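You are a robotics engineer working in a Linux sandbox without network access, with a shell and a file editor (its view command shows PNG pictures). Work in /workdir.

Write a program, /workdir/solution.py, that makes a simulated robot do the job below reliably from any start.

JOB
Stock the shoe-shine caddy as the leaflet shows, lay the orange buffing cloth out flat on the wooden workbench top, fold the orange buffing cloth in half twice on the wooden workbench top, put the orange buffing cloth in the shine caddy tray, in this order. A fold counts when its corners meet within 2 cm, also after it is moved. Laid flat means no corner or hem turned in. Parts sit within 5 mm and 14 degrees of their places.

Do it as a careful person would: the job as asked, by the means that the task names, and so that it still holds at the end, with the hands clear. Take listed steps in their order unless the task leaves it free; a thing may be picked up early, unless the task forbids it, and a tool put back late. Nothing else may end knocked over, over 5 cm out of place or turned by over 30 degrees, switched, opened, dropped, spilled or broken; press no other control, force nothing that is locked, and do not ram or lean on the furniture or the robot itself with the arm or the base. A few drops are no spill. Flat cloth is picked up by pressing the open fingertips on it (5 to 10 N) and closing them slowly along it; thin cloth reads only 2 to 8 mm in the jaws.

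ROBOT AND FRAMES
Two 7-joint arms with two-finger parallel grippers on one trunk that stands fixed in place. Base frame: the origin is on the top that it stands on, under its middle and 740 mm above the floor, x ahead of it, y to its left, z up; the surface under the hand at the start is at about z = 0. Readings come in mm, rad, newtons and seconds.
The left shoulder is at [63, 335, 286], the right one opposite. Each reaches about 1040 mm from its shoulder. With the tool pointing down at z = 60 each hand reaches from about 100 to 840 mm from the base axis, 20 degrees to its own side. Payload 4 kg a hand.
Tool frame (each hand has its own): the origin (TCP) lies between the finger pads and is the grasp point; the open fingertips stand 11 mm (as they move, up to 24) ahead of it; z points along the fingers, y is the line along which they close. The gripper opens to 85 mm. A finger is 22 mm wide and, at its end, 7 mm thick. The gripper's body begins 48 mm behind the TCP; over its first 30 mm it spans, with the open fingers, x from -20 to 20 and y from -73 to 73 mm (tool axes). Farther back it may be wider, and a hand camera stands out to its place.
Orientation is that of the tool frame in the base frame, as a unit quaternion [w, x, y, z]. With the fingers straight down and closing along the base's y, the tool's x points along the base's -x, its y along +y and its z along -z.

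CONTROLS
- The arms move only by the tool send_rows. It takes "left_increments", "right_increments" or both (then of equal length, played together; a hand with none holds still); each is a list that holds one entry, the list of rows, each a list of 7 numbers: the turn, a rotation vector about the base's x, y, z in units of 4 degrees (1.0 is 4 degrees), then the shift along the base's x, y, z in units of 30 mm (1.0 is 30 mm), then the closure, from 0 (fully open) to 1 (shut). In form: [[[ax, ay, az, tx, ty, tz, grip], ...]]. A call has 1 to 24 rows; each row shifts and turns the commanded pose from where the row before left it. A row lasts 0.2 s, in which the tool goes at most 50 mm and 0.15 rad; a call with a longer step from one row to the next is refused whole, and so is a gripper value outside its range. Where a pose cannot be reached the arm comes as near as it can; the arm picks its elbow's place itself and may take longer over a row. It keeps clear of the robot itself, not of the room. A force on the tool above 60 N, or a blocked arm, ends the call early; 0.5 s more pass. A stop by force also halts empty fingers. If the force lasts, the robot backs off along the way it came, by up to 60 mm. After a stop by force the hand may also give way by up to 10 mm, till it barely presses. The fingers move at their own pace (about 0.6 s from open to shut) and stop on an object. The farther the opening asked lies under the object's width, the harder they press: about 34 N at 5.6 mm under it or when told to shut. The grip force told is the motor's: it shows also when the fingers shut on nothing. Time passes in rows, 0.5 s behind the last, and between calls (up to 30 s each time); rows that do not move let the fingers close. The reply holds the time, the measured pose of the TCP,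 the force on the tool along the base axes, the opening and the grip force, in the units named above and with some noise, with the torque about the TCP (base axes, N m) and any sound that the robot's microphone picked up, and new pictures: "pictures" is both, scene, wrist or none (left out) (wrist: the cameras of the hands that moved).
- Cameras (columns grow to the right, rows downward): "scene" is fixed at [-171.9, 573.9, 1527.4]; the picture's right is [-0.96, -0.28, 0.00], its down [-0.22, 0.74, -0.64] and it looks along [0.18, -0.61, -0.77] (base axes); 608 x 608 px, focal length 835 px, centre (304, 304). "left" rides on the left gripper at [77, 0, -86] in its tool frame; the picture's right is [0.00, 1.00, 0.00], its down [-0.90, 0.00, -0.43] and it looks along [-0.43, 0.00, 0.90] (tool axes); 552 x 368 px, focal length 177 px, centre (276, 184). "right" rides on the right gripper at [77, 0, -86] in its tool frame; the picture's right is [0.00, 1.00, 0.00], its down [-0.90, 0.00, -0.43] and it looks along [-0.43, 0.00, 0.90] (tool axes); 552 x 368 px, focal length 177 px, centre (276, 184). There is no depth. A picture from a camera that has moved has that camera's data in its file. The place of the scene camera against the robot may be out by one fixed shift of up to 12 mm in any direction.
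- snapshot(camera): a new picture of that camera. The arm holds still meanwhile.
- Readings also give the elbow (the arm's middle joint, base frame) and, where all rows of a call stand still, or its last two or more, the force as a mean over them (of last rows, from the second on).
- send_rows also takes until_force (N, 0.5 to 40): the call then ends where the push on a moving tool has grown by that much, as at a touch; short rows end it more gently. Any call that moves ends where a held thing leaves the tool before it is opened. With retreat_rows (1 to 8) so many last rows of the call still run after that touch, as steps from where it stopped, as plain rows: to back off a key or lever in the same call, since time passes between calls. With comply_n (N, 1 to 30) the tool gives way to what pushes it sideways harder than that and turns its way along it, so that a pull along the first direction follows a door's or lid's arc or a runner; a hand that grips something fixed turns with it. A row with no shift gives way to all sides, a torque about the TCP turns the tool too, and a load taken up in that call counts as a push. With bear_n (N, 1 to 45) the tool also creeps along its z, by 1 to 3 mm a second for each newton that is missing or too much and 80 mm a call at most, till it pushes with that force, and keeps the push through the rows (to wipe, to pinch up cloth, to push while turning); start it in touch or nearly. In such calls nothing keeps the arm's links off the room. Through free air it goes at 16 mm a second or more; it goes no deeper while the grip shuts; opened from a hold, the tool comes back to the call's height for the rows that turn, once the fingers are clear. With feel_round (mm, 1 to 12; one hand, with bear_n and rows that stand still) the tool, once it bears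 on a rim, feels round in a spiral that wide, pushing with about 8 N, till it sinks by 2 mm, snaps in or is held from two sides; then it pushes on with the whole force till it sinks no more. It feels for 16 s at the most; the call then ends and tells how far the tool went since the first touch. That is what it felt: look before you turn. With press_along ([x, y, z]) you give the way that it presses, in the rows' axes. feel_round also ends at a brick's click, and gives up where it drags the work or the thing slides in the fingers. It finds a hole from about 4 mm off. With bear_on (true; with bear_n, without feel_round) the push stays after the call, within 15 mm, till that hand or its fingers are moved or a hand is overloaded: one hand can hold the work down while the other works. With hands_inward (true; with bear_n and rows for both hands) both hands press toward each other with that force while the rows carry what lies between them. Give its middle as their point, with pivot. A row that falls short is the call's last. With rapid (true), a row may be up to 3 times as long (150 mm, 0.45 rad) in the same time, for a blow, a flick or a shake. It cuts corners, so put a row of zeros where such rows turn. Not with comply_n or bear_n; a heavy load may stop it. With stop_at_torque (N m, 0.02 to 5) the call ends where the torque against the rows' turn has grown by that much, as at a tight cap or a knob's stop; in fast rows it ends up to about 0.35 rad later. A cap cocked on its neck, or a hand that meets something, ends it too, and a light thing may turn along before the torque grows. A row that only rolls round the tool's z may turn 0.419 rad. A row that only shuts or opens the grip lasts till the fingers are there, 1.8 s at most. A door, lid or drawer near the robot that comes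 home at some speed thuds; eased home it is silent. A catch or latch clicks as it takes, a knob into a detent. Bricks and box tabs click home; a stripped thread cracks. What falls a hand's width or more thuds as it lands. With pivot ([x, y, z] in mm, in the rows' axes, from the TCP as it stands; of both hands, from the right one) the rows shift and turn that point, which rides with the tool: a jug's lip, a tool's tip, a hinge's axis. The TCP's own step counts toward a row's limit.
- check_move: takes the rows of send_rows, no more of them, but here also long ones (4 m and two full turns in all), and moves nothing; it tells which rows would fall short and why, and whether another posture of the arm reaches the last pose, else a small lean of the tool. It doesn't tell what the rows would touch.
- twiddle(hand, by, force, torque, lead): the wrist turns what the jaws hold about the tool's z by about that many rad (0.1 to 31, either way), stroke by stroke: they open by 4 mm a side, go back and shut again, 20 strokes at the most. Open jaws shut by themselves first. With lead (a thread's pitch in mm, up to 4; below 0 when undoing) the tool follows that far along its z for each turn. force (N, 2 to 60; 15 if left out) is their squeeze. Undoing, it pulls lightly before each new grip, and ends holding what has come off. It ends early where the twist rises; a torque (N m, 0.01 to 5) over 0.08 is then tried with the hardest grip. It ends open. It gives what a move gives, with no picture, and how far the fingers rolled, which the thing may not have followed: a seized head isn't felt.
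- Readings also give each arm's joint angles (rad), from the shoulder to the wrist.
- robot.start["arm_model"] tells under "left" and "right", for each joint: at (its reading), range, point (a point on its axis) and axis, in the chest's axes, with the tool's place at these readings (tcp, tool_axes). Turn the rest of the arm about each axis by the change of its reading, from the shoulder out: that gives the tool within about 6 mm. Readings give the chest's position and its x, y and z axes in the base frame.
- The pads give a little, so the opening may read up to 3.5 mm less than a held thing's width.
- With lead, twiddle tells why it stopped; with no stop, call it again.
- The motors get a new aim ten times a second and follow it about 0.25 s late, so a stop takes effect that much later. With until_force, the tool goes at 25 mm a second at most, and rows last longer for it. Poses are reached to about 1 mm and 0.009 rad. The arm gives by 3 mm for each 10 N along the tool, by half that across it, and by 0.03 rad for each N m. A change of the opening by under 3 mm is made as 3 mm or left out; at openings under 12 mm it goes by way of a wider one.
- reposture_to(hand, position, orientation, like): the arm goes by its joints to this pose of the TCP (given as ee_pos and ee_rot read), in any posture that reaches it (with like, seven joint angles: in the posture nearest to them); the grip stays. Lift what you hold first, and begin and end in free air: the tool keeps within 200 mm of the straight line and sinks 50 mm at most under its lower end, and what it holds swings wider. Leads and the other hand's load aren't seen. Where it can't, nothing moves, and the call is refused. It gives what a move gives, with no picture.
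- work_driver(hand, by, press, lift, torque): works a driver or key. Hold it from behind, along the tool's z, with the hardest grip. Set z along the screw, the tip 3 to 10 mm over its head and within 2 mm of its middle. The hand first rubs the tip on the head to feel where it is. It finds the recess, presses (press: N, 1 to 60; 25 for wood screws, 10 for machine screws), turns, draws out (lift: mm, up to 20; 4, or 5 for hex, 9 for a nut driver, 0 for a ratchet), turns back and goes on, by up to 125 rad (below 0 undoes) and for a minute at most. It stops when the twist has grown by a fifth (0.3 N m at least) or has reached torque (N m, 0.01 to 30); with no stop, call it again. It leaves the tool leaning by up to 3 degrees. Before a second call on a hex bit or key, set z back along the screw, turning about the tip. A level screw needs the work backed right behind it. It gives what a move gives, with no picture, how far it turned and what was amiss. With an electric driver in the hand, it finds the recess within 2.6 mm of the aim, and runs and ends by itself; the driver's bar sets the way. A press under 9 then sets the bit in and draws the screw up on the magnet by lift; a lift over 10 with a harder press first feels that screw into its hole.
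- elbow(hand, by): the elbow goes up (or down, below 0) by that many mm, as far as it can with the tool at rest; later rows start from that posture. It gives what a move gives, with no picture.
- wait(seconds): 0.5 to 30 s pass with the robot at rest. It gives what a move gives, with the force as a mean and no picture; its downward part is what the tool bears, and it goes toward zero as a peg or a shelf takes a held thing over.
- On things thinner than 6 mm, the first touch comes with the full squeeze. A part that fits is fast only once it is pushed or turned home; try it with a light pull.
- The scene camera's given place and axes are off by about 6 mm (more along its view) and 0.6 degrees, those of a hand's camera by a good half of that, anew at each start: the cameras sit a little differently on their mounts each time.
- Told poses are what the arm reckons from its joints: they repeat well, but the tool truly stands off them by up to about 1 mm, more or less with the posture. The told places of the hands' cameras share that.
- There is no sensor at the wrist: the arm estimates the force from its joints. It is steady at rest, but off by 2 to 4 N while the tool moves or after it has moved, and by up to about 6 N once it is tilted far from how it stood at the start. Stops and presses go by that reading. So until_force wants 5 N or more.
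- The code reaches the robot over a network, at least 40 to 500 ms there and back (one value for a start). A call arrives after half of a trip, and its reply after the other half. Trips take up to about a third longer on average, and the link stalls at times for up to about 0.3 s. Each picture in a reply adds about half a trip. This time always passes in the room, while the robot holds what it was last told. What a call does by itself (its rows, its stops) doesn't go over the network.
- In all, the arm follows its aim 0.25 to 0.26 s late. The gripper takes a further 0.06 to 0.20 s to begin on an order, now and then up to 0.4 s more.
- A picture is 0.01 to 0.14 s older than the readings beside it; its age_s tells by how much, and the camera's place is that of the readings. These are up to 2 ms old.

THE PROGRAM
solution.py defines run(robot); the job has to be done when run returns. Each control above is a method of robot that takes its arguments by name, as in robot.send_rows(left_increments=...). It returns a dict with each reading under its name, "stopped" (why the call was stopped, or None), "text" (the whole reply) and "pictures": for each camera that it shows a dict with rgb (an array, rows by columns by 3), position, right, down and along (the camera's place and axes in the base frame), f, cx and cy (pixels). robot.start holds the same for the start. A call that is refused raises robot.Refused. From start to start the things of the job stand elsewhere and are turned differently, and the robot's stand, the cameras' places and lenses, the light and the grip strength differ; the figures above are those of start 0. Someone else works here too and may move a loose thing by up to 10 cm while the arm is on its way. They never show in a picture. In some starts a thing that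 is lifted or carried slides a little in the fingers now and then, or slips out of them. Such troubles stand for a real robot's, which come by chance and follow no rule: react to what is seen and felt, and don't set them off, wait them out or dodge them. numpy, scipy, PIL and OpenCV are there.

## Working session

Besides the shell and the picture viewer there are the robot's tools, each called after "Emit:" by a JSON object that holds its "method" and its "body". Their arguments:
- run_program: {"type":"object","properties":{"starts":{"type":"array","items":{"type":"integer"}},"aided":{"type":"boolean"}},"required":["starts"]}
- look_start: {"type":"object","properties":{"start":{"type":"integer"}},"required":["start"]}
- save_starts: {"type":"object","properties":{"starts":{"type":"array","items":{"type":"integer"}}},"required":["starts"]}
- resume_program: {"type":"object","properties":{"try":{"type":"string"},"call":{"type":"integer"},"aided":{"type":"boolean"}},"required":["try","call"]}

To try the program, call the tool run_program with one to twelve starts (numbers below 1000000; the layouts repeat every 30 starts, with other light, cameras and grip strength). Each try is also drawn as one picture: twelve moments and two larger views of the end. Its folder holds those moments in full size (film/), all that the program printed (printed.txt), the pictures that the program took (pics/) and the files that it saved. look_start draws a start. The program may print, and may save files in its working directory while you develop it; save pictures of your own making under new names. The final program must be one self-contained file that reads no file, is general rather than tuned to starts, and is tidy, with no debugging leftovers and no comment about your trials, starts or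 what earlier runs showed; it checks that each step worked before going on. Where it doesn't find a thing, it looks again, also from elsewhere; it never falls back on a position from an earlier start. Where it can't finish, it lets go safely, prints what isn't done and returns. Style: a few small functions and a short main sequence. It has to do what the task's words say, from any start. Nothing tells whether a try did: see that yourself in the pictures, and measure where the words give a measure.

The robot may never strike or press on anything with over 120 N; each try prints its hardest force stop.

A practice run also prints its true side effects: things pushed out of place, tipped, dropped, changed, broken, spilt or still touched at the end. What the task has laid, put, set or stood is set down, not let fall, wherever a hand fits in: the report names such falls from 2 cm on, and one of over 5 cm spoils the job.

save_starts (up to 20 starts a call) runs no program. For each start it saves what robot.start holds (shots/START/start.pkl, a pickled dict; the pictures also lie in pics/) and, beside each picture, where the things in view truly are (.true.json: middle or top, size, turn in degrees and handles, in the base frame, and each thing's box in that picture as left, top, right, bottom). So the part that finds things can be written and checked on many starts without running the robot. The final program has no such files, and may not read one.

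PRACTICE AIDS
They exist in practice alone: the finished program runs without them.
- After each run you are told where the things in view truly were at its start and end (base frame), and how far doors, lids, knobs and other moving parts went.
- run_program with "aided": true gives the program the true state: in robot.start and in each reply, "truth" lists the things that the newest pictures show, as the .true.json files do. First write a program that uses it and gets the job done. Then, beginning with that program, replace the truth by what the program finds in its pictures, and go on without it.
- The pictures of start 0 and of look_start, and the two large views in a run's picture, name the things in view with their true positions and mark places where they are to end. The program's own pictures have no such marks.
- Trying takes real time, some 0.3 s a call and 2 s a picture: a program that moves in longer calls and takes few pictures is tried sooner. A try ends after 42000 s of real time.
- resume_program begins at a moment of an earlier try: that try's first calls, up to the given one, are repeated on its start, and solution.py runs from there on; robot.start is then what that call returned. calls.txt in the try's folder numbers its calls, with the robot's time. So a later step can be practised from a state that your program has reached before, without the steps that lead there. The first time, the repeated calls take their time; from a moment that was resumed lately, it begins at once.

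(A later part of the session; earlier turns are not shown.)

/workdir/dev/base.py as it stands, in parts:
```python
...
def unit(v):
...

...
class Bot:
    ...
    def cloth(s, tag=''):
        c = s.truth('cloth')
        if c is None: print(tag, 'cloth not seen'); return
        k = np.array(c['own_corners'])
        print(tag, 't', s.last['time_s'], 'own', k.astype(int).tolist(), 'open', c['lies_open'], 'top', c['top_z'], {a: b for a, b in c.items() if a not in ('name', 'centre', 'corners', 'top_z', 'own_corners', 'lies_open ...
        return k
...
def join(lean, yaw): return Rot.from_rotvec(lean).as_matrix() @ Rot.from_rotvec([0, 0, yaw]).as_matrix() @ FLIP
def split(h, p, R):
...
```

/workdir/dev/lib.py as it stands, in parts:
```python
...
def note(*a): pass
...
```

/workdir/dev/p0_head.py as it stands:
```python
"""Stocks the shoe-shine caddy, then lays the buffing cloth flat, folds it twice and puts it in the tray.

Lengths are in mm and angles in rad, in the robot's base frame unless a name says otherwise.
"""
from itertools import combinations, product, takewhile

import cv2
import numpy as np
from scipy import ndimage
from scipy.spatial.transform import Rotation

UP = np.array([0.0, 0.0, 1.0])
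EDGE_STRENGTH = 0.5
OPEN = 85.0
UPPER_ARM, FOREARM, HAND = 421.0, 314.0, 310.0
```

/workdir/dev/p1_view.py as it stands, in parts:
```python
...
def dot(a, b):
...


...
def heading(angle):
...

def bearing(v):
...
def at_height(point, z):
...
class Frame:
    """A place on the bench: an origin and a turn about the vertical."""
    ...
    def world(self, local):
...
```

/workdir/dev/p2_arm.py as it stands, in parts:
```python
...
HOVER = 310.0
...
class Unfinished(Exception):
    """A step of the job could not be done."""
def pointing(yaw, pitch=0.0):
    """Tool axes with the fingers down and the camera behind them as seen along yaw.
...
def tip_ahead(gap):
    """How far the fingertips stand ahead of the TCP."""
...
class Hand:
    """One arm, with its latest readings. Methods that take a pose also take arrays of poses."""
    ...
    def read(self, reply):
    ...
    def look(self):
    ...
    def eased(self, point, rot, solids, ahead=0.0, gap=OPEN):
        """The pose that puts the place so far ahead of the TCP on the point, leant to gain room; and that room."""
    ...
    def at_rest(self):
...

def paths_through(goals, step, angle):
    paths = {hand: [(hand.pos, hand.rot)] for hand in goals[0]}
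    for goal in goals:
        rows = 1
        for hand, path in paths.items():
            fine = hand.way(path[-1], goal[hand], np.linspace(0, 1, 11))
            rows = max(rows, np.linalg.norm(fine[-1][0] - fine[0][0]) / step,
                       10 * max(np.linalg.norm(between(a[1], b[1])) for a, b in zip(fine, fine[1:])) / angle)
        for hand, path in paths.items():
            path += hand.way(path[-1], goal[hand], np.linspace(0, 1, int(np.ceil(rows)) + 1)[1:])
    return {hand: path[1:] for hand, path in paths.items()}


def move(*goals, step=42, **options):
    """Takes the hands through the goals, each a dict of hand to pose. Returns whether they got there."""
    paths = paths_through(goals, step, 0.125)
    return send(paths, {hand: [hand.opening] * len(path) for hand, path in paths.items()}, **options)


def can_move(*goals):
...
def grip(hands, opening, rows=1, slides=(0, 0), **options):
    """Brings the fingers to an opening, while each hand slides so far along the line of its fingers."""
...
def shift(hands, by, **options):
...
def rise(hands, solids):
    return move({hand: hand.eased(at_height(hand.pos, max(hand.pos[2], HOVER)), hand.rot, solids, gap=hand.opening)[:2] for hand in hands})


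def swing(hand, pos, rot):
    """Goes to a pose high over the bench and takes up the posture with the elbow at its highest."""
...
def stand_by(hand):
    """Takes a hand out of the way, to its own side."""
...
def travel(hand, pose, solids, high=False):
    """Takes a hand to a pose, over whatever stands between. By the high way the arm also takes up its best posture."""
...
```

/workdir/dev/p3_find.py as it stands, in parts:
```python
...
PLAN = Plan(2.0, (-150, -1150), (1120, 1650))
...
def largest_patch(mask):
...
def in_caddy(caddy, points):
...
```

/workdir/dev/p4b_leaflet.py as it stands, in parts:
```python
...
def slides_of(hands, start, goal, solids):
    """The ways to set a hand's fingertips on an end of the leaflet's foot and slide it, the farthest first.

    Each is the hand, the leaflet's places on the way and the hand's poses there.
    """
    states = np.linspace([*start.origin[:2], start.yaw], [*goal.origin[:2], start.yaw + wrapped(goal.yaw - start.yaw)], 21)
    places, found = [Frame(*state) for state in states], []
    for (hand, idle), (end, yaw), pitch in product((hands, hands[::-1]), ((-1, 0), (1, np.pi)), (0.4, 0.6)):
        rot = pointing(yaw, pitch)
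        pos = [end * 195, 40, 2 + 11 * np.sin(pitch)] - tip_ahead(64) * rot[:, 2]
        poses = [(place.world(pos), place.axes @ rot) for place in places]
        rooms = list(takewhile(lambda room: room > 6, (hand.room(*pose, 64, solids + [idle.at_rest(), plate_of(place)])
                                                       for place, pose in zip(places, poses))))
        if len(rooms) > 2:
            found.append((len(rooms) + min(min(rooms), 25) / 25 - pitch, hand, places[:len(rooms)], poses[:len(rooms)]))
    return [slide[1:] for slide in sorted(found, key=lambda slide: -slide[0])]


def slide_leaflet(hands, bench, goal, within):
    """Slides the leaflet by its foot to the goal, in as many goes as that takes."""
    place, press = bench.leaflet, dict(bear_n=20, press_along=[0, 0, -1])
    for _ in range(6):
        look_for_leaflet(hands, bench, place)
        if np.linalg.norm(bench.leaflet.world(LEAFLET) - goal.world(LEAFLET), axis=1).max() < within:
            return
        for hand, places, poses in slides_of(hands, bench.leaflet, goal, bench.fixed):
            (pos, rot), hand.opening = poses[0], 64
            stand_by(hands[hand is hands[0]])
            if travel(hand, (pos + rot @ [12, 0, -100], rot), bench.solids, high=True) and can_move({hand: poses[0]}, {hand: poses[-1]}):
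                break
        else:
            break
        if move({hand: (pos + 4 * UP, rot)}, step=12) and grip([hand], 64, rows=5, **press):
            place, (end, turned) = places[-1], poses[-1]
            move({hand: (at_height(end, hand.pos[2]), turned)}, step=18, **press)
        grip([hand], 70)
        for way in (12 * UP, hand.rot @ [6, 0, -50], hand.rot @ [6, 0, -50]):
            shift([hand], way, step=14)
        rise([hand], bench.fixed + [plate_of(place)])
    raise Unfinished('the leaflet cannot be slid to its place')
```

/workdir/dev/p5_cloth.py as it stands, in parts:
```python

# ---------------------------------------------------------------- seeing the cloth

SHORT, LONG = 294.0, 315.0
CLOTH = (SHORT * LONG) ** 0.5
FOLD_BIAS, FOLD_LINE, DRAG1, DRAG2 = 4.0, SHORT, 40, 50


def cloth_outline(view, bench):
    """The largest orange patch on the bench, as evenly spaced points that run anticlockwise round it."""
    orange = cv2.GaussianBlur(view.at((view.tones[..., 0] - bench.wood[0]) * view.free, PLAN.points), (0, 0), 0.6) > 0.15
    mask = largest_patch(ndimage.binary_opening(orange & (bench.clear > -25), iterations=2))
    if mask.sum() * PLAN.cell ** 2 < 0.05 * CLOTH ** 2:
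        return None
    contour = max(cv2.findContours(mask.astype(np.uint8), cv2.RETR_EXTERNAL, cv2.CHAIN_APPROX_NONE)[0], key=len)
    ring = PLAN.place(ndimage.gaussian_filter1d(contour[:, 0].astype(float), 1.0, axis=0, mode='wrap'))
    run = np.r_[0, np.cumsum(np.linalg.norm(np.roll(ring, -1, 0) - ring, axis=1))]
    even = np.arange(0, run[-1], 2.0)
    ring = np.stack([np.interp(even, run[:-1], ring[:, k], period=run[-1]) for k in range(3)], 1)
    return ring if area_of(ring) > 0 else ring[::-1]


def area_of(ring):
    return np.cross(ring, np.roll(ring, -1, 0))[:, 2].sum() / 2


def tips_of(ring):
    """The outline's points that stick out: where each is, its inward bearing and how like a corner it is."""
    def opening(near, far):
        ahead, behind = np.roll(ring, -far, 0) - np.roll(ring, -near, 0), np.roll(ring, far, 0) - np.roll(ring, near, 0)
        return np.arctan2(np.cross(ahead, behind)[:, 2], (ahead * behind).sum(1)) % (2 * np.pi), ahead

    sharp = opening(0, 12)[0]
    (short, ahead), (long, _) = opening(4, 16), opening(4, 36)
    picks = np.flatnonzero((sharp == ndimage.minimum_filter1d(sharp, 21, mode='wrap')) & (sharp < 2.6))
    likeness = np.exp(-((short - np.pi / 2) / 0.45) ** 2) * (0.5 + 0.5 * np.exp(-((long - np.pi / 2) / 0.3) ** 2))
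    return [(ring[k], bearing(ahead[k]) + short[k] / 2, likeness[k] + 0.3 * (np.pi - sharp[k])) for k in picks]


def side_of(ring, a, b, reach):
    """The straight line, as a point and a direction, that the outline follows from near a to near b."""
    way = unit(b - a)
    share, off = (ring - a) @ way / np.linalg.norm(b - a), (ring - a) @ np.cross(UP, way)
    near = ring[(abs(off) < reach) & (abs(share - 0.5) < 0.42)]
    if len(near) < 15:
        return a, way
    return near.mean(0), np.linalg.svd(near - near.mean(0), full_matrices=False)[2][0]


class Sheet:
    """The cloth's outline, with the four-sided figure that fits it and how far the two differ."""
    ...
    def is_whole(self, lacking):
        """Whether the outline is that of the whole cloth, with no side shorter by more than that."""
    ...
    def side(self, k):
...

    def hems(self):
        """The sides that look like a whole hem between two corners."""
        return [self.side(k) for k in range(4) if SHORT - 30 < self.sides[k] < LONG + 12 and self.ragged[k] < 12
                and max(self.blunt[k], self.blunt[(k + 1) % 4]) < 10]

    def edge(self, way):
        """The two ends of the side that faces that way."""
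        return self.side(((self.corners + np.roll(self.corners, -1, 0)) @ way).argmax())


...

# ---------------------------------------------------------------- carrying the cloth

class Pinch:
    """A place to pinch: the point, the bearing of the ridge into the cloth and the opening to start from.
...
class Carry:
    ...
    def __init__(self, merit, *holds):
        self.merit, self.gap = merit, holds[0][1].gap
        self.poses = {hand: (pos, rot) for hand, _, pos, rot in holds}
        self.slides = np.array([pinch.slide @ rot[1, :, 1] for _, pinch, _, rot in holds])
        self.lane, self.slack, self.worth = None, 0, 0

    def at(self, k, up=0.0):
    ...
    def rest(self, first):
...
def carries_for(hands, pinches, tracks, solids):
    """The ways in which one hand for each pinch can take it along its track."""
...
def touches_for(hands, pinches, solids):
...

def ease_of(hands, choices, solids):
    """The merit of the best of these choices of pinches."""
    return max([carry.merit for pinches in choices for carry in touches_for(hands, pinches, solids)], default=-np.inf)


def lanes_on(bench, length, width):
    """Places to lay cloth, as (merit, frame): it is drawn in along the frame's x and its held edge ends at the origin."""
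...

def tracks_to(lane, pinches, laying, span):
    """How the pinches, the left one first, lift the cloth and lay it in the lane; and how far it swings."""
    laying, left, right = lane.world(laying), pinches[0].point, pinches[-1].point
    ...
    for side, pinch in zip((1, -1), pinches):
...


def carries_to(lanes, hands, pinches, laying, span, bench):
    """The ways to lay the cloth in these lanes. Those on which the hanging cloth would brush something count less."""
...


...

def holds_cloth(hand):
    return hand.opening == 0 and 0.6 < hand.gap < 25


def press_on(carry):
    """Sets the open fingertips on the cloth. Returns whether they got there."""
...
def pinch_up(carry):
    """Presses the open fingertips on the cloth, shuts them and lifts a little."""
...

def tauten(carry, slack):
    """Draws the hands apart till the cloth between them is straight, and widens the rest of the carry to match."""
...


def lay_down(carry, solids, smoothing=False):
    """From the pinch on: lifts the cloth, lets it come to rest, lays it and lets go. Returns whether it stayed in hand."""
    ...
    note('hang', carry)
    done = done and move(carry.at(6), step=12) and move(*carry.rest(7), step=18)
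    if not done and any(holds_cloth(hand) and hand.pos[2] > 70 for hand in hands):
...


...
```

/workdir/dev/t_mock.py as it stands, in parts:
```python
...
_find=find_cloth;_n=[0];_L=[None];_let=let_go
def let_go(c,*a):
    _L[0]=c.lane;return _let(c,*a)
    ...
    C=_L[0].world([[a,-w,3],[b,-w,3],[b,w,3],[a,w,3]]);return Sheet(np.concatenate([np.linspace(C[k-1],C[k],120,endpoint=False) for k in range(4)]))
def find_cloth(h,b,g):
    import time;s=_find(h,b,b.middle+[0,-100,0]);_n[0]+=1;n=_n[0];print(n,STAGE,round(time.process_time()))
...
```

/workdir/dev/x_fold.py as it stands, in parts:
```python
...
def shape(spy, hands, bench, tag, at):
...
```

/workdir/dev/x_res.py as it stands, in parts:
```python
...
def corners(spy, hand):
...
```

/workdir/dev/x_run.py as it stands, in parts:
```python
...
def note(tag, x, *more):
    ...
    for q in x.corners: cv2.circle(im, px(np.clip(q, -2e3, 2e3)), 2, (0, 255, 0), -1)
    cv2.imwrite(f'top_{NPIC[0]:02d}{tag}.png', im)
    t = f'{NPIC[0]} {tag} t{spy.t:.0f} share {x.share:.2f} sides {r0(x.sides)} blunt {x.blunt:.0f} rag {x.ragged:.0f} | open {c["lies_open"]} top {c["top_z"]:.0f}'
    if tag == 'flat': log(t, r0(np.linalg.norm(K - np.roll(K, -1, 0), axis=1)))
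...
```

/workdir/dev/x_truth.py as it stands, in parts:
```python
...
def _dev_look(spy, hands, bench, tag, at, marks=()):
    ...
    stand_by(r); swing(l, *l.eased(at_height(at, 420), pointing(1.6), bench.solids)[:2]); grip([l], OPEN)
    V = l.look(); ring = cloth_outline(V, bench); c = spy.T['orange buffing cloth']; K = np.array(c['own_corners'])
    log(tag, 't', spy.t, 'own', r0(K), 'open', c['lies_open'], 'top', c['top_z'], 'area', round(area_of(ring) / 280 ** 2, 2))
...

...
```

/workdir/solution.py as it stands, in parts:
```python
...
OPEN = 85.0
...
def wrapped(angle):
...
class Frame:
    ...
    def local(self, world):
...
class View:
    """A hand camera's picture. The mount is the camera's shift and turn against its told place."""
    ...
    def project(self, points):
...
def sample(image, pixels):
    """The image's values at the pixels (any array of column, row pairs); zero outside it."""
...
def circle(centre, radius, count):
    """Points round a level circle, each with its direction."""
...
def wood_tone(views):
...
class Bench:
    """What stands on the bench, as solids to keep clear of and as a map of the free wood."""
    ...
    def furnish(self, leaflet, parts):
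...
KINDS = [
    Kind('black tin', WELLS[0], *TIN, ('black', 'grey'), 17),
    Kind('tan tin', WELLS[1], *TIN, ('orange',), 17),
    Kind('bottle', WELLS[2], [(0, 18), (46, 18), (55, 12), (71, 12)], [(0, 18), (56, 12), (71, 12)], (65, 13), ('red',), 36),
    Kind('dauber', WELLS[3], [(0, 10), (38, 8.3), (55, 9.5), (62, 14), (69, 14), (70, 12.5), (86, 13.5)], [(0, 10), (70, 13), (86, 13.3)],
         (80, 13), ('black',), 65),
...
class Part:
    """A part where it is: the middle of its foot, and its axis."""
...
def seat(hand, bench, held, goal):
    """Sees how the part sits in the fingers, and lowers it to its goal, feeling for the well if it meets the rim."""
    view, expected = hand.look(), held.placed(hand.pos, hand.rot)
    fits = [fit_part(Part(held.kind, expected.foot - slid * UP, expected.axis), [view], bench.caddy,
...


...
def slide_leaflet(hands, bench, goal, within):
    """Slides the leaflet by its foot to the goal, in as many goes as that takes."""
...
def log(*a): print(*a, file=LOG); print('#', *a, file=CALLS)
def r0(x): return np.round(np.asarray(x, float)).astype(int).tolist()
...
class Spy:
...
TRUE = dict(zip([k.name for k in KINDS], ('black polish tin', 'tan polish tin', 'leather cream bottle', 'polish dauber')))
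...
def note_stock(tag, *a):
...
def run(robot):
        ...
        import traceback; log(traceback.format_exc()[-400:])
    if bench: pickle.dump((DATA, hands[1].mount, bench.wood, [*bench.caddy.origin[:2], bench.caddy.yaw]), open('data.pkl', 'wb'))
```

```bash
cd /workdir; python3 - <<'E'
s=open('dev/p4b_leaflet.py').read()
s=s.replace("    place, press = bench.leaflet, dict(bear_n=20, press_along=[0, 0, -1])\n","    place = bench.leaflet\n")
s=s.replace("rows=5, **press)","rows=5, bear_n=13, press_along=[0, 0, -1])").replace("step=18, **press)","step=18)")
s=s.replace("min(min(rooms), 25) / 25 - pitch","min(min(rooms), 15) / 15 - 2 * pitch")
open('dev/p4b_leaflet.py','w').write(s)

s=open('dev/old_p5d.py').read()
def part(a,b): return s[s.index(a):s.index(b)]
new='''

# ---------------------------------------------------------------- seeing the cloth

SHORT, LONG = 294.0, 315.0
CLOTH = (SHORT * LONG) ** 0.5
V = dict(ear=61, inset=7, fling=True, drop=14, bias=4, drag1=40, drag2=50, gap2=70, tray='corner', two=False)


def cloth_outline(view, bench):
    """The largest orange patch on the bench or in the tray, as evenly spaced points that run anticlockwise round it."""
    image = ((view.tones - bench.wood) @ np.float32([1, 0.6, 0, 0])) * view.free
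    for z in (3, 24):
        orange = cv2.GaussianBlur(view.at(image, PLAN.points + UP * (z - 3)), (0, 0), 0.6) * bench.top
        mask = largest_patch(ndimage.binary_opening(orange > 0.3, iterations=6))
        if mask.sum() * PLAN.cell ** 2 < 0.05 * CLOTH ** 2:
            return None
        if not in_caddy(bench.caddy, PLAN.points[mask].mean(0)):
            break
    mask = largest_patch(ndimage.binary_opening(orange > (0.42 + z / 150) * np.median(orange[mask]), iterations=2))
    contour = max(cv2.findContours(mask.astype(np.uint8), cv2.RETR_EXTERNAL, cv2.CHAIN_APPROX_NONE)[0], key=len)
    ring = PLAN.place(ndimage.gaussian_filter1d(contour[:, 0].astype(float), 1.0, axis=0, mode='wrap'))
    run = np.r_[0, np.cumsum(np.linalg.norm(np.roll(ring, -1, 0) - ring, axis=1))]
    even = np.arange(0, run[-1], 2.0)
    ring = np.stack([np.interp(even, run[:-1], ring[:, k], period=run[-1]) for k in range(3)], 1)
    return ring if area_of(ring) > 0 else ring[::-1]


def area_of(ring):
    return np.cross(ring, np.roll(ring, -1, 0))[:, 2].sum() / 2


def tips_of(ring):
    """The outline's points that stick out: the index of each, its inward bearing and how like a corner it is."""
    def opening(near, far):
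        ahead, behind = np.roll(ring, -far, 0) - np.roll(ring, -near, 0), np.roll(ring, far, 0) - np.roll(ring, near, 0)
        return np.arctan2(np.cross(ahead, behind)[:, 2], dot(ahead, behind)) % (2 * np.pi), ahead

    sharp = opening(0, 12)[0]
    (short, ahead), (long, _) = opening(4, 16), opening(4, 36)
    picks = np.flatnonzero((sharp == ndimage.minimum_filter1d(sharp, 21, mode='wrap')) & (sharp < 2.75))
    likeness = np.exp(-((short - np.pi / 2) / 0.45) ** 2) * (0.5 + 0.5 * np.exp(-((long - np.pi / 2) / 0.3) ** 2))
    return [(k, bearing(ahead[k]) + short[k] / 2, likeness[k]) for k in picks]


def edges_of(ring, held):
    """The fairly straight stretches between tips, as (worth, points). Those far from where the cloth was held are hems."""
    found = []
    for (i, _, first), (j, _, last) in permutations(tips_of(ring), 2):
        points = np.roll(ring, -i, 0)[:(j - i) % len(ring) + 1]
        length, inward = np.linalg.norm(points[-1] - points[0]), np.cross(UP, unit(points[-1] - points[0]))
        depth = (points - points[0]) @ inward
        aside = min(abs((point - points[0]) @ inward) for point in held)
        if length > 185 and -20 < depth.min() and depth.max() < 25:
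            found.append((min(length, 290) - 3 * max(length - 325, 0) - 2 * np.ptp(depth) + 0.25 * min(aside, 250) + 45 * (first + last), points))
    return sorted(found, key=lambda edge: -edge[0])


'''+part('def side_of','    def hems(')+part('    def edge(self','def find_cloth')+'''def find_cloth(hands, bench, guess, height=440):
    """Looks down on the cloth from over its middle."""
    left, right = hands
    stand_by(left)
    others = [bench.middle + bench.caddy.axes @ [u, v, 0] for u, v in ((0, 0), (0, -200), (300, -200))]
    for _ in range(6):
        out = unit((guess - right.shoulder) * [1, 1, 0])
        swing(right, *right.eased(at_height(guess - 60 * out, height), pointing(bearing(-out)), bench.solids + [left.at_rest()])[:2])
        ring = cloth_outline(right.look(), bench)
        if ring is not None and np.linalg.norm((ring.mean(0) - guess)[:2]) < 70:
            return Sheet(ring)
        if ring is None and not others:
            break
        guess = others.pop(0) if ring is None else ring.mean(0)
    raise Unfinished('the cloth is not to be seen')


'''+part('# ---------------------------------------------------------------- carrying the cloth','def ease_of')+'''def lanes_on(bench, ahead, turns, shifts=(0, -50, 50)):
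    """Places to lay cloth, as (merit, frame): it is drawn in along the frame's x and its held edge ends at the origin."""
    return [(-abs(by) / 5, Frame(*(bench.middle + ahead * heading(yaw) + by * bench.caddy.axes[:, 1])[:2], yaw))
            for yaw in bench.caddy.yaw + np.radians(turns) for by in shifts]


def trailing(hang, drag, drop=12):
    """The way, in a lane's frame, that lays hanging cloth out flat. Its hem touches down at a glancing angle."""
    path = [[-hang - 90, 0, hang + 16], [-hang - 15, 0, hang - 14], [-0.5 * hang - 15, 0, 0.45 * hang], [-25, 0, 26]]
    return np.r_[np.subtract(path, [drag, 0, 0]), [[0, 0, drop]]]


def flinging(hang):
    """The way, a point to a row, that swings hanging cloth out behind and lays it before it swings back."""
    path = np.array([[-62, 112], [-81, 112], [-111, 112], [-76, 108], [-70, 72], [-57, 39], [-37, 29], [-20, 19], [-9, 11]])
    return np.r_[np.insert(path * hang / 100, 1, 0, axis=1) - [20, 0, 0], [[0, 0, V['drop']]]]


'''+part('def tracks_to','def carries_to')+'''def carries_to(lanes, hands, pinches, laying, bench, narrower=0):
    """The ways to lay the cloth in these lanes."""
    found, span = [], np.linalg.norm(pinches[0].point - pinches[-1].point) - narrower
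    for (merit, lane), order in product(lanes, [pinches, pinches[::-1]][:len(pinches)]):
        tracks, swung = tracks_to(lane, order, laying, span)
        twist = sum(abs(turns[-1] - swung) for _, turns in tracks) * (len(tracks) - 1)
        if abs(swung) < 2 and twist < 2:
            for carry in carries_for(hands, order, tracks, bench.solids):
                carry.merit, carry.lane = carry.merit + merit - 8 * abs(tracks[0][1][-1]), lane
                found.append(carry)
    return found


def get_ready(hands, carries):
    """Takes the hands over the pinches of the best carry that the arms can follow, and returns it."""
    for carry in sorted(carries, key=lambda carry: -carry.merit)[:4]:
        if all(swing(hand, *carry.at(0)[hand]) if hand in carry.poses else stand_by(hand) for hand in hands[::-1]) and can_move(*carry.rest(1)):
            return carry
        stand_by(hands[0])
    return None


'''+part('def holds_cloth','def let_go')+part('def tauten','def lay_down')+'''def lay_down(carry):
    """Pinches the cloth, lifts it, lets it come to rest, lays it and lets go. Returns whether it stayed in hand."""
    hands = list(carry.poses)
    pinch_up(carry)
    note('carry', carry)
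    done = all(holds_cloth(hand) for hand in hands) and move(*carry.rest(2)[:4], step=28)
    if done and carry.slack:
        tauten(carry, carry.slack)
    done = done and move(carry.at(5)) and grip(hands, 0, rows=5)
    note('hang', carry)
    if carry.flung:
        done = done and move(*carry.rest(6)[:-1], step=145, angle=0.4, rapid=True) and move(carry.at(-1), step=12)
    else:
        done = done and move(carry.at(6), step=14) and move(*carry.rest(7), step=18)
    if not done and any(holds_cloth(hand) and hand.pos[2] > 70 for hand in hands):
        move(*carry.rest(2)[-2:], step=24)
    note('laid', carry)
    grip(hands, 36, 3, -carry.slides)
    shift(hands, UP * 36, step=12)
    note('open', carry)
    return done


# ---------------------------------------------------------------- spreading, folding and putting away

def spreads(hands, bench, sheet, held):
    """The ways to hang the cloth up by two places on one edge and lay it out."""
    found, squared = [], sheet.share > 0.75
    for worth, points in edges_of(sheet.ring, held)[:4]:
        if found and worth + 150 < max(carry.merit for carry in found):
            break
        along, length = unit(points[-1] - points[0]), np.linalg.norm(points[-1] - points[0])
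        ear = min(V['ear'] + 18, (length - 135) / 2)
        ends = [points[abs((points - points[0]) @ along - run).argmin()] for run in (ear, length - ear)]
        pinches = [Pinch(end, bearing(along) + np.pi / 2, V['inset'] if squared else 13, 36, 0, way=way) for end, way in zip(ends, (along, -along))]
        hang = (LONG if length < SHORT + 4 else SHORT) - V['inset'] if squared else LONG
        for carry in carries_to(lanes_on(bench, 145, (90, -90)), hands, pinches, flinging(hang) if V['fling'] else trailing(hang, 0, V['drop']), bench, 6):
            carry.merit, carry.slack, carry.flung = carry.merit + worth, 30 if squared else 60, V['fling']
            carry.ear = ear if length > 270 else 0
            found.append(carry)
    return found


def drags(hands, bench, sheet, held):
    """The ways to lift a heap by its edge near a tip, best the one that trailed farthest, and to trail it out."""
    def worth(tip):
        return 60 * tip[2] + min(np.linalg.norm(ring[tip[0]] - point) for point in held)

    ring, found = sheet.ring, []
    path = np.array([[-380, 0, 390], [-330, 0, 350], [-200, 0, 200], [-30, 0, 30], [0, 0, 14]])
    for tip in sorted(tips_of(ring), key=worth, reverse=True)[:4]:
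        pinch = Pinch(ring[tip[0]], tip[1], 45, 36, 0, (-0.8, 0.8))
        pinch.point[2] += 18 * in_caddy(bench.caddy, pinch.point)
        for carry in carries_to(lanes_on(bench, 175, (90, -90)), hands, [pinch], path, bench):
            carry.merit += worth(tip)
            found.append(carry)
    return found


def stroke_apart(hands, by):
    """Presses the shut fingertips on the cloth and strokes outward, which draws the pleats between them out."""
    a, b = hands
    way = unit((a.pos - b.pos) * [1, 1, 0]) * by
    move({a: (a.pos + way, a.rot), b: (b.pos - way, b.rot)}, step=3, bear_n=5)
    shift(hands, UP * 30, step=8)


def smooth_held_hem(carry):
    """Draws out the two ridges that the pinches have left."""
    hands, ends = list(carry.poses), carry.at(-1)
    middle = np.mean([pos for pos, _ in ends.values()], axis=0)
    grip(hands, 0)
    over, near = ({hand: (pos + unit((pos - middle) * [1, 1, 0]) * (carry.ear - 48) + UP * (z - V['drop']), rot)
                   for hand, (pos, rot) in ends.items()} for z in (45, 6))
    if move(over, near, step=12) and grip(hands, 0, rows=4, bear_n=5):
        stroke_apart(hands, 38)


def tug(hands, bench, a, b):
    """Draws a hem out from its two ends. Returns whether the hands could get at them."""
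    along = unit(b - a)
    spots = [Pinch(corner + 14 * np.cross(UP, along), bearing(way), 20, 0, leeway=np.array([1, -1, 2]) * np.pi / 4)
             for corner, way in ((a, along), (b, -along))]
    carry = get_ready(hands, touches_for(hands, spots, bench.solids))
    if carry and press_on(carry):
        stroke_apart(hands, 15)
    rise(hands, bench.solids)
    return carry is not None


def flatten(hands, bench, sheet, held=None):
    """Spreads and smooths the cloth till its outline is that of the whole square."""
    tugs = 0
    for _ in range(24):
        note('flat', sheet)
        if sheet.is_whole(8) and not V.get('again'):
            return sheet
        place = sheet.middle
        if tugs and sheet.is_whole(24) and not sheet.is_whole(8) and tug(hands, bench, *sheet.side(sheet.lacking.argmax())):
            tugs -= 1
        else:
            carry = (held and get_ready(hands, spreads(hands, bench, sheet, held))
                     or get_ready(hands, drags(hands, bench, sheet, held or [sheet.middle])))
            if not carry:
                raise Unfinished('no edge of the cloth is within reach')
            if lay_down(carry):
                place, held, tugs = carry.lane.world([-CLOTH / 2, 0, 0]), [pos for pos, _ in carry.at(-1).values()], 2
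                if carry.ear:
                    smooth_held_hem(carry)
            else:
                held = [pos for pos, _ in carry.at(1).values()]
            rise(hands, bench.solids)
        sheet = find_cloth(hands, bench, place)
    raise Unfinished('the cloth does not lie flat')


def carried(hands, bench, carries):
    """Makes the best of these carries. Returns its lane, or None if the cloth did not get there."""
    carry = get_ready(hands, carries)
    done = carry and lay_down(carry)
    rise(hands, bench.solids)
    return carry.lane if done else None


def first_folds(hands, bench, sheet):
    """The ways to lift the flat cloth by the ends of its middle line and lay it doubled."""
    found = []
    for merit, lane in lanes_on(bench, 75, (90, -90)):
        (ahead_right, ahead_left), (back_left, back_right) = sheet.edge(lane.axes[:, 0]), sheet.edge(-lane.axes[:, 0])
        back = (back_left + back_right - ahead_left - ahead_right) / 2
        left, right = (np.mean(ends, axis=0) + V['bias'] * unit(back) for ends in ((ahead_left, back_left), (ahead_right, back_right)))
        pinches = [Pinch(left, bearing(right - left), 14, 36), Pinch(right, bearing(left - right), 14, 36)]
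        found += carries_to([(merit, lane)], hands, pinches, trailing(np.linalg.norm(back) / 2 - 14, V['drag1']), bench)
    return found


def second_folds(hands, bench, sheet, to_crease):
    """The ways to raise a ridge through both layers across the middle of the strip, lift it and lay it."""
    crease, hems = sheet.edge(to_crease), sheet.edge(-to_crease)
    along = (crease[1] - crease[0] + hems[0] - hems[1]) / 2
    crease, hems, gap = crease.mean(0), hems.mean(0), V['gap2']
    lanes, laying = lanes_on(bench, 100, (0, 180)), trailing(np.linalg.norm(along) / 2 - gap / 2 + 6, V['drag2'])
    if V['two']:
        found = carries_to(lanes_on(bench, 75, (0, 180, 90, -90)), hands, [Pinch(crease, bearing(hems - crease), 15, gap), Pinch(hems, bearing(crease - hems), 22, gap)], laying, bench)
        if found: return found
    return [carry for side in (1, -1) for carry in carries_to(
        lanes, hands, [Pinch(0.42 * crease + 0.58 * hems, bearing(along) + side * np.pi / 2, 0, gap)], laying, bench)]


def stowings(hands, bench, sheet, to_corners, to_crease):
    """The ways to take the folded cloth by its stack of corners and draw it over the rim into the tray."""
    corner, tray = sheet.corners[(sheet.corners @ to_corners).argmax()], bench.caddy.world([0, 36, 0])
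    pinch, ahead, turns, hang = Pinch(corner, bearing(sheet.middle - corner), 32, 66, 0), 85, (45, -45, 135, -135), 185
    if V['tray'] == 'crease':
        a, b = sorted(sheet.edge(to_crease), key=lambda end: -end @ to_corners)
        pinch, ahead, turns, hang = Pinch(0.56 * a + 0.44 * b, bearing(sheet.middle - (a + b) / 2), 20, 76, 0), 62, (0, 90, -90, 180), 130
    lanes = [(0, Frame(*(tray + ahead * heading(yaw))[:2], yaw)) for yaw in bench.caddy.yaw + np.radians(turns)]
    path = np.array([[-hang - 25, 0, hang + 55], [-hang + 10, 0, hang + 2], [-0.45 * hang, 0, 0.45 * hang + 18], [-22, 0, 50], [0, 0, 32]])
    return carries_to(lanes, hands, [pinch], path, bench)
'''
new=new.replace("self.lane, self.slack, self.worth = None, 0, 0","self.lane, self.slack, self.flung, self.ear = None, 0, False, 0")
open('dev/p5_cloth.py','w').write(new)
s=open('dev/p2_arm.py').read()
s=s.replace("def move(*goals, step=42, **options):","def move(*goals, step=42, angle=0.125, **options):").replace("paths_through(goals, step, 0.125)","paths_through(goals, step, angle)")
open('dev/p2_arm.py','w').write(s)
s=open('dev/p0_head.py').read()
s=s.replace("combinations, product","combinations, permutations, product"); open('dev/p0_head.py','w').write(s)
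E
cat dev/mk.sh dev/mkc.sh dev/t_mock.py dev/mock.py
```

```text
#!/bin/bash
cd /workdir/dev; F=""; for f in "$@"; do F="$F $f.py"; done; cat $F > ../solution.py; python3 -m py_compile ../solution.py; date
cd /workdir/dev; ./mk.sh p0_head p1_view p2_arm p3_find p4_stock p5_cloth x_spy x_cloth
# smoke test with a scripted cloth: python3 dev/t_mock.py START
import sys
s=open('/workdir/solution.py').read()+'''
_find=find_cloth;_n=[0];_L=[None];_let=let_go
def let_go(c,*a):
    _L[0]=c.lane;return _let(c,*a)
def _box(a,b,w):
    C=_L[0].world([[a,-w,3],[b,-w,3],[b,w,3],[a,w,3]]);return Sheet(np.concatenate([np.linspace(C[k-1],C[k],120,endpoint=False) for k in range(4)]))
def find_cloth(h,b,g):
    import time;s=_find(h,b,b.middle+[0,-100,0]);_n[0]+=1;n=_n[0];print(n,STAGE,round(time.process_time()))
    if STAGE[0]=='f1': return _box(-135,15,150)
    if STAGE[0]=='f2': return _box(-125,20,72)
    return s if n==1 else _box(-260,0,80) if n==2 else _box(-260,17,140) if n==3 else _box(-298,17,140) if n==4 else _box(-298,17,147)
def survey(hands):
    T=SPY[0].T;v=[View(d['pic'],d['pos'],d['rot'] if np.shape(d['rot'])==(3,3) else Rotation.from_quat(np.roll(d['rot'],-1)).as_matrix(),85,np.zeros(6)) for d in SPY[0].r.D if d['side']=='right']
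    F=lambda t:Frame(*t['centre'][:2],np.radians(t['yaw']))
    b=Bench(hands,v,wood_tone(v),F(T['wooden shine caddy']),F(T['caddy leaflet']))
    return b
'''
open('/tmp/sol_t.py','w').write(s)
exec(open('/workdir/dev/mock.py').read().replace('/workdir/solution.py','/tmp/sol_t.py'))
print('\n'.join(l[:130] for l in open('/tmp/mock/log.txt').read().split('\n') if 'hang' not in l and 'laid' not in l))
# smoke test: kinematic robot, pictures = stored picture warped over the bench plane
import sys,os,pickle,runpy,time,numpy as np,cv2
from scipy.spatial.transform import Rotation as Rot
sys.path.insert(0,'/workdir/dev');from rect import load
class Mock:
    class Refused(Exception):pass
    def __init__(s,n):
        s.start=pickle.load(open(f'/workdir/shots/{n}/start.pkl','rb'));s.D,s.T=load(n);s.start['truth']=list(s.T.values());s.S=dict(s.start);s.n=0
        s.cam={}
        for h in('left','right'):
            P=s.start['pictures'][h];R=s.rot(h);s.cam[h]={k:R.T@(P[k]-(np.array(s.S[h+'_ee_pos']) if k=='position' else 0)) for k in('position','right','down','along')}
    def rot(s,h): return Rot.from_quat(np.roll(s.S[h+'_ee_rot'],-1)).as_matrix()
    def rep(s): s.n+=1;s.S['time_s']=s.n;s.S['text']='';s.S['stopped']=None;return dict(s.S)
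    def send_rows(s,**k):
        for h in('left','right'):
            if h+'_increments' not in k: continue
            rows=k[h+'_increments'][0];assert 1<=len(rows)<=24
            import json;json.dumps(k)
            for r in rows:
                r=np.array(r);assert np.linalg.norm(r[3:6])*30<=50 and np.radians(np.linalg.norm(r[:3])*4)<=.15 and 0<=r[6]<=1,r
                s.S[h+'_ee_pos']=list(s.S[h+'_ee_pos']+r[3:6]*30);s.S[h+'_ee_rot']=list(np.roll(Rot.from_matrix(Rot.from_rotvec(np.radians(r[:3]*4)).as_matrix()@s.rot(h)).as_quat(),1))
                s.S[h+'_finger_gap']=max(85*(1-r[6]),float(os.environ.get('GAP',3)))
        return s.rep()
    def reposture_to(s,hand,position,orientation,like):
        import json;json.dumps([position,orientation,like])
        s.S[hand+'_ee_pos']=position;s.S[hand+'_ee_rot']=orientation;return s.rep()
    def wait(s,seconds): return s.rep()
    def check_move(s,**k): return {'text':'','stopped':None}
    def snapshot(s,camera):
        R=s.rot(camera);P=dict(s.start['pictures'][camera])
        for k,v in s.cam[camera].items(): P[k]=R@v+(np.array(s.S[camera+'_ee_pos']) if k=='position' else 0)
        d=min((d for d in s.D if d['side']==camera),key=lambda d:np.linalg.norm(d['pic']['position']-P['position']))['pic']
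        I,J=np.meshgrid(np.arange(552),np.arange(368));ray=((I-275.5)/P['f'])[...,None]*P['right']+((J-183.5)/P['f'])[...,None]*P['down']+P['along']
        X=P['position']+ray*(-P['position'][2]/np.minimum(ray[...,2:],-1e-3))-d['position'];w=np.maximum(X@d['along'],1)
        P['rgb']=cv2.remap(d['rgb'],(275.5+d['f']*(X@d['right'])/w).astype('f4'),(183.5+d['f']*(X@d['down'])/w).astype('f4'),1,borderMode=cv2.BORDER_REPLICATE)
        return {'pictures':{camera:P},'text':'taken','stopped':None,'truth':list(s.T.values())}
os.makedirs('/tmp/mock',exist_ok=True);os.chdir('/tmp/mock');t=time.time()
m=Mock(int(sys.argv[1]));runpy.run_path('/workdir/solution.py')['run'](m);print('calls',m.n,'cpu',round(time.time()-t))
```

```bash
cd /workdir; python3 - <<'E'
s=open('dev/p2_arm.py').read()
s=s.replace('''    return move({hand: hand.eased(at_height(hand.pos, max(hand.pos[2], HOVER)), hand.rot, solids, gap=hand.opening)[:2] for hand in hands})
''','''    low = [hand for hand in hands if hand.pos[2] < HOVER - 10]
    return not low or move({hand: hand.eased(at_height(hand.pos, HOVER), hand.rot, solids, gap=hand.opening)[:2] for hand in low})
''')
open('dev/p2_arm.py','w').write(s)
s=open('dev/mock.py').read()
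s=s.replace("np.linalg.norm(r[3:6])*30<=50 and np.radians(np.linalg.norm(r[:3])*4)<=.15","np.linalg.norm(r[3:6])*30<=50*(3 if k.get('rapid') else 1) and np.radians(np.linalg.norm(r[:3])*4)<=.15*(3 if k.get('rapid') else 1)")
open('dev/mock.py','w').write(s)
E
cat > dev/x_note.py <<'E'

NPIC = [0]; STAGE = ['flat']; CTX = {}
def spread_of(K): return round(max(np.linalg.norm(a - b) for a, b in combinations(K, 2)))
def true_cloth(): c = SPY[0].T['orange buffing cloth']; return c, np.array(c['own_corners'], float)
def keep(v): return (v.picture, v.pos, v.rot, v.gap)
def peek(tag, point, outward, z=55):
    hands, bench = CTX['hands'], CTX['bench']; r = hands[1]; r.opening = OPEN
    pos, rot, room = r.eased(at_height(point - 5 * outward, z), pointing(bearing(-outward), 0.5), bench.solids)
    if room > 5 and travel(r, (pos, rot), bench.solids):
        v = r.look(); DATA.append(dict(tag=tag, t=SPY[0].t, K=true_cloth()[1], views=[keep(v)]))
    rise([r], bench.solids)
def note(tag, x, *more):
    spy = SPY[0]
    if tag in ('parts', 'close', 'near', 'held', 'down', 'felt', 'plan'): return note_stock(tag, x, *more)
    if tag == 'leaflet':
        t = spy.T['caddy leaflet']; f = lambda F: (*r0(F.origin[:2]), r0(np.degrees(wrapped(F.yaw))))
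        return log(tag, round(spy.t), 'seen', f(x), 'expected', f(more[0]), 'true', r0(t['centre'][:2]), t['yaw'])
    if isinstance(x, Carry):
        hs = list(x.poses); r = CTX['hands'][1]; v = r.look(); c, K = true_cloth(); tips = np.array([h.pos + tip_ahead(h.gap) * h.rot[:, 2] for h in hs])
        DATA.append(dict(tag=tag, stage=STAGE[0], t=spy.t, K=K, open=c['lies_open'], tips=tips, gaps=[h.gap for h in hs], lane=[*x.lane.origin[:2], x.lane.yaw], V=dict(V), ear=x.ear, views=[keep(v)]))
        if tag == 'carry': log(f'  carry t{spy.t:.0f}', ''.join(h.side[0] for h in hs), 'lane', r0(CTX['bench'].caddy.local(x.lane.origin)[:2]), r0(np.degrees(wrapped(x.lane.yaw - CTX['bench'].caddy.yaw))), 'm', round(x.merit), 'ear', round(x.ear), 'gaps', [h.gap for h in hs])
        return
    c, K = true_cloth(); NPIC[0] += 1; pic = spy.last['pictures']['right']; r = CTX['hands'][1]; W = View(pic, r.pos, r.rot, r.gap, r.mount)
    DATA.append(dict(tag=tag, t=spy.t, K=K, ring=x.ring, open=c['lies_open'], top=c['top_z'], V=dict(V), views=[keep(W)]))
    ctr = x.middle; n = 260; k = 1.9 if x.share > 0.35 or tag == 'flat' else 1.1
    I, J = np.meshgrid(np.arange(n), np.arange(n)); X = np.stack([(I - n / 2) * k, (n / 2 - J) * k, I * 0 + 20 * (tag == 'f3')], -1) @ CTX['bench'].caddy.axes.T + ctr
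    im = sample(pic['rgb'], W.project(X))[:, :, ::-1].copy()
    for q in (K - ctr) @ CTX['bench'].caddy.axes: cv2.circle(im, (int(round(n / 2 + q[0] / k)), int(round(n / 2 - q[1] / k))), 2, (255, 0, 0), -1)
    cv2.putText(im, f'{NPIC[0]}{tag} ' + (f'{c["lies_open"]}' if tag in ('flat', 'f1') else f'{spread_of(K)}'), (4, 252), 0, .7, (255, 255, 255), 2); cv2.imwrite(f'top_{NPIC[0]:02d}{tag}.png', im)
    t = f'{NPIC[0]} {tag} t{spy.t:.0f} share {x.share:.2f} ' + (f'sides {r0(x.sides)} blunt {x.blunt.max():.0f} rag {x.ragged.max():.0f} ' if x.share > 0.8 or tag != 'flat' else '') + f'| open {c["lies_open"]} top {c["top_z"]:.0f}'
    if tag == 'flat': log(t, r0(np.linalg.norm(K - np.roll(K, -1, 0), axis=1)), r0(K[:, 2]) if x.share > 0.8 else '')
    else: L = more[0].local(K); log(t, r0(L), 'spread', spread_of(K) if tag != 'f1' else sorted(round(np.linalg.norm(a - b)) for a, b in combinations(K, 2))[:2])
    vary()
def dump():
    if 'bench' in CTX: b = CTX['bench']; pickle.dump((DATA, CTX['hands'][1].mount, b.wood, [*b.caddy.origin[:2], b.caddy.yaw]), open('data.pkl', 'wb'))
E
cat > dev/x_cloth.py <<'E'
def vary():
    c = lambda *a: a[CTX['rng'].integers(len(a))]
    V.update(ear=c(32, 46, 61, 61), inset=c(4, 11), fling=c(True, True, False), drop=c(10, 20), bias=c(0, 4), gap2=c(56, 72), two=c(False, True), tray=c('corner', 'corner', 'crease'))
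def run(robot):
    spy = Spy(robot); hands = [Hand(spy, s) for s in ('left', 'right')]
    try:
        bench = survey(hands); T = spy.T; CTX.update(hands=hands, bench=bench, rng=np.random.default_rng(abs(int(T['caddy leaflet']['centre'][0] + 7 * T['caddy leaflet']['centre'][1]))))
        bench.furnish(bench.leaflet, [Part(k, np.array(T[TRUE[k.name]]['centre']) - UP * k.length / 2, UP) for k in KINDS if TRUE[k.name] in T] + [Part(k, bench.caddy.world(k.well), UP) for k in KINDS])
        slide_leaflet(hands, bench, Frame(*bench.caddy.world([170, 345, 0])[:2], bench.caddy.yaw), 60)
        sheet = find_cloth(hands, bench, bench.middle - 220 * bench.caddy.axes[:, 1]); held = None
        while True:
            STAGE[0] = 'flat'; sheet = flatten(hands, bench, sheet, held); held = None
            STAGE[0] = 'f1'; first = carried(hands, bench, first_folds(hands, bench, sheet))
            sheet = find_cloth(hands, bench, first.world([-70, 0, 0]) if first else bench.middle, 330)
            if not first: continue
            note('f1', sheet, first)
            STAGE[0] = 'f2'; second = carried(hands, bench, second_folds(hands, bench, sheet, first.axes[:, 0]))
            sheet = find_cloth(hands, bench, second.world([-60, 0, 0]) if second else bench.middle, 310)
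            if not second: continue
            note('f2', sheet, second); way = -unit(first.axes[:, 0] + second.axes[:, 0]); K = true_cloth()[1]
            if spread_of(K) > 60: continue
            way = unit(at_height(K.mean(0) - sheet.middle, 0)); peek('p2', K.mean(0), way)
            STAGE[0] = 'f3'; third = carried(hands, bench, stowings(hands, bench, sheet, way, second.axes[:, 0]))
            sheet = find_cloth(hands, bench, bench.caddy.world([0, 36, 0]) if third else sheet.middle, 330)
            if third: note('f3', sheet, bench.caddy)
    except Exception:
        import traceback; log(traceback.format_exc()[-300:])
    dump()
E
echo 'cd /workdir/dev; ./mk.sh p0_head p1_view p2_arm p3_find p4_stock p4b_leaflet p5_cloth x_spy x_note x_cloth' > dev/mkc.sh
cat > dev/t_mock.py <<'E'
# smoke test with a scripted cloth: python3 dev/t_mock.py START
import sys
s=open('/workdir/solution.py').read()+'''
_find=find_cloth;_n=[0];_L=[None];_lay=lay_down
def lay_down(c,*a):
    _L[0]=c.lane;return _lay(c,*a)
def _box(a,b,w):
    C=_L[0].world([[a,-w,3],[b,-w,3],[b,w,3],[a,w,3]]); SPY[0].r.T['orange buffing cloth']['own_corners']=[C[0].tolist()]*4;SPY[0].T['orange buffing cloth']['own_corners']=[C[0].tolist()]*4
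    return Sheet(np.concatenate([np.linspace(C[k-1],C[k],120,endpoint=False) for k in range(4)]))
def find_cloth(h,b,g,*a):
    import time;s=_find(h,b,b.middle+[0,-100,0],*a);_n[0]+=1;n=_n[0];print(n,STAGE,round(time.process_time()),end='; ')
    if n>9: raise Unfinished('end')
    if STAGE[0]=='f1': return _box(-135,15,150)
    if STAGE[0] in('f2','f3'): return _box(-125,20,72)
    return s if n==1 else _box(-260,0,80) if n==2 else _box(-260,17,140) if n==3 else _box(-298,17,140) if n==4 else _box(-298,17,147)
def survey(hands):
    T=SPY[0].T;v=[View(d['pic'],d['pos'],d['rot'] if np.shape(d['rot'])==(3,3) else Rotation.from_quat(np.roll(d['rot'],-1)).as_matrix(),85,np.zeros(6)) for d in SPY[0].r.D if d['side']=='right']
    F=lambda t:Frame(*t['centre'][:2],np.radians(t['yaw']))
    return Bench(hands,v,wood_tone(v),F(T['wooden shine caddy']),F(T['caddy leaflet']))
_lf=look_for_leaflet
def look_for_leaflet(h,b,g): _lf(h,b,b.leaflet) if _n[0]==0 else 0; b.furnish(g,b.parts)
'''
open('/tmp/sol_t%s.py'%sys.argv[1],'w').write(s)
exec(open('/workdir/dev/mock.py').read().replace('/workdir/solution.py','/tmp/sol_t%s.py'%sys.argv[1]).replace('/tmp/mock','/tmp/mock'+sys.argv[1]))
print('\n'.join(l[:110] for l in open('log.txt').read().split('\n')))
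E
bash dev/mkc.sh; (python3 dev/t_mock.py 1 > /tmp/m1 2>&1 & python3 dev/t_mock.py 2 > /tmp/m2 2>&1; wait); cat /tmp/m1 /tmp/m2
```

```text
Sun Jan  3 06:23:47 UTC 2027
1 ['flat'] 3; 2 ['flat'] 5; 3 ['flat'] 5; 4 ['flat'] 5; 5 ['flat'] 6; 6 ['f1'] 6; 7 ['f2'] 6; 8 ['f3'] 7; 9 ['flat'] 8; 10 ['f1'] 8; calls 182 cpu 8
leaflet 4 seen (501, -380, -94) expected (500, -375, -94) true [500, -375] -94.0
leaflet 18 seen (501, -380, -94) expected (500, -375, -94) true [500, -375] -94.0
1 flat t20 share 0.19 | open 0.23 top 70 [92, 154, 104, 103] 
  carry t26 r lane [-327, 466] 90 m 165 ear 0 gaps [3.0]
2 flat t38 share 0.45 | open 0.23 top 70 [0, 0, 0, 0] 
  carry t45 lr lane [-327, 436] 90 m 441 ear 0 gaps [3.0, 3.0]
3 flat t58 share 0.84 sides [277, 280, 277, 280] blunt 0 rag 0 | open 0.23 top 70 [0, 0, 0, 0] [3, 3, 3, 3]
  carry t65 rl lane [-328, 96] -90 m 548 ear 50 gaps [3.0, 3.0]
4 flat t83 share 0.95 sides [315, 280, 315, 280] blunt 0 rag 0 | open 0.23 top 70 [0, 0, 0, 0] [3, 3, 3, 3]
5 flat t94 share 1.00 sides [315, 294, 315, 294] blunt 0 rag 0 | open 0.23 top 70 [0, 0, 0, 0] [3, 3, 3, 3]
  carry t101 lr lane [-328, 366] 90 m 142 ear 0 gaps [3.0, 3.0]
6 f1 t112 share 0.49 sides [150, 300, 150, 300] blunt 0 rag 0 | open 0.23 top 70 [[-135, -150, 3], [-135, -150
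  carry t118 r lane [-228, 291] 0 m 50 ear 0 gaps [3.0]
7 f2 t128 share 0.23 sides [144, 145, 144, 145] blunt 0 rag 0 | open 0.23 top 70 [[-125, -72, 3], [-125, -72, 
  carry t136 r lane [62, 36] 0 m 45 ear 0 gaps [3.0]
8 f3 t146 share 0.23 sides [144, 145, 144, 145] blunt 0 rag 0 | open 0.23 top 70 [[-63, -36, 3], [-63, -36, 3]
9 flat t146 share 0.23 | open 0.23 top 70 [0, 0, 0, 0] 
  carry t152 r lane [-327, 466] 90 m 184 ear 0 gaps [3.0]
10 flat t164 share 1.00 sides [315, 294, 315, 294] blunt 0 rag 0 | open 0.23 top 70 [0, 0, 0, 0] [3, 3, 3, 3]
  carry t171 lr lane [-328, 366] 90 m 142 ear 0 gaps [3.0, 3.0]
 call last):
  File "/tmp/sol_t1.py", line 1565, in run
    sheet = find_cloth(hands, bench, first.world([-70, 0, 0]) if first else bench.middle, 330)
  File "/tmp/sol_t1.py", line 1589, in find_cloth
    if n>9: raise Unfinished('end')
            ^^^^^^^^^^^^^^^^^^^^^^^
<run_path>.Unfinished: end


calls 13 cpu 6
 look_for_leaflet(h,b,g): _lf(h,b,b.leaflet) if _n[0]==0 else 0; b.furnish(g,b.parts)
                                 ~~~^^^^^^^^^^^^^^^
  File "/tmp/sol_t2.py", line 977, in look_for_leaflet
    raise Unfinished('the leaflet is not to be seen')
<run_path>.Unfinished: the leaflet is not to be seen
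```

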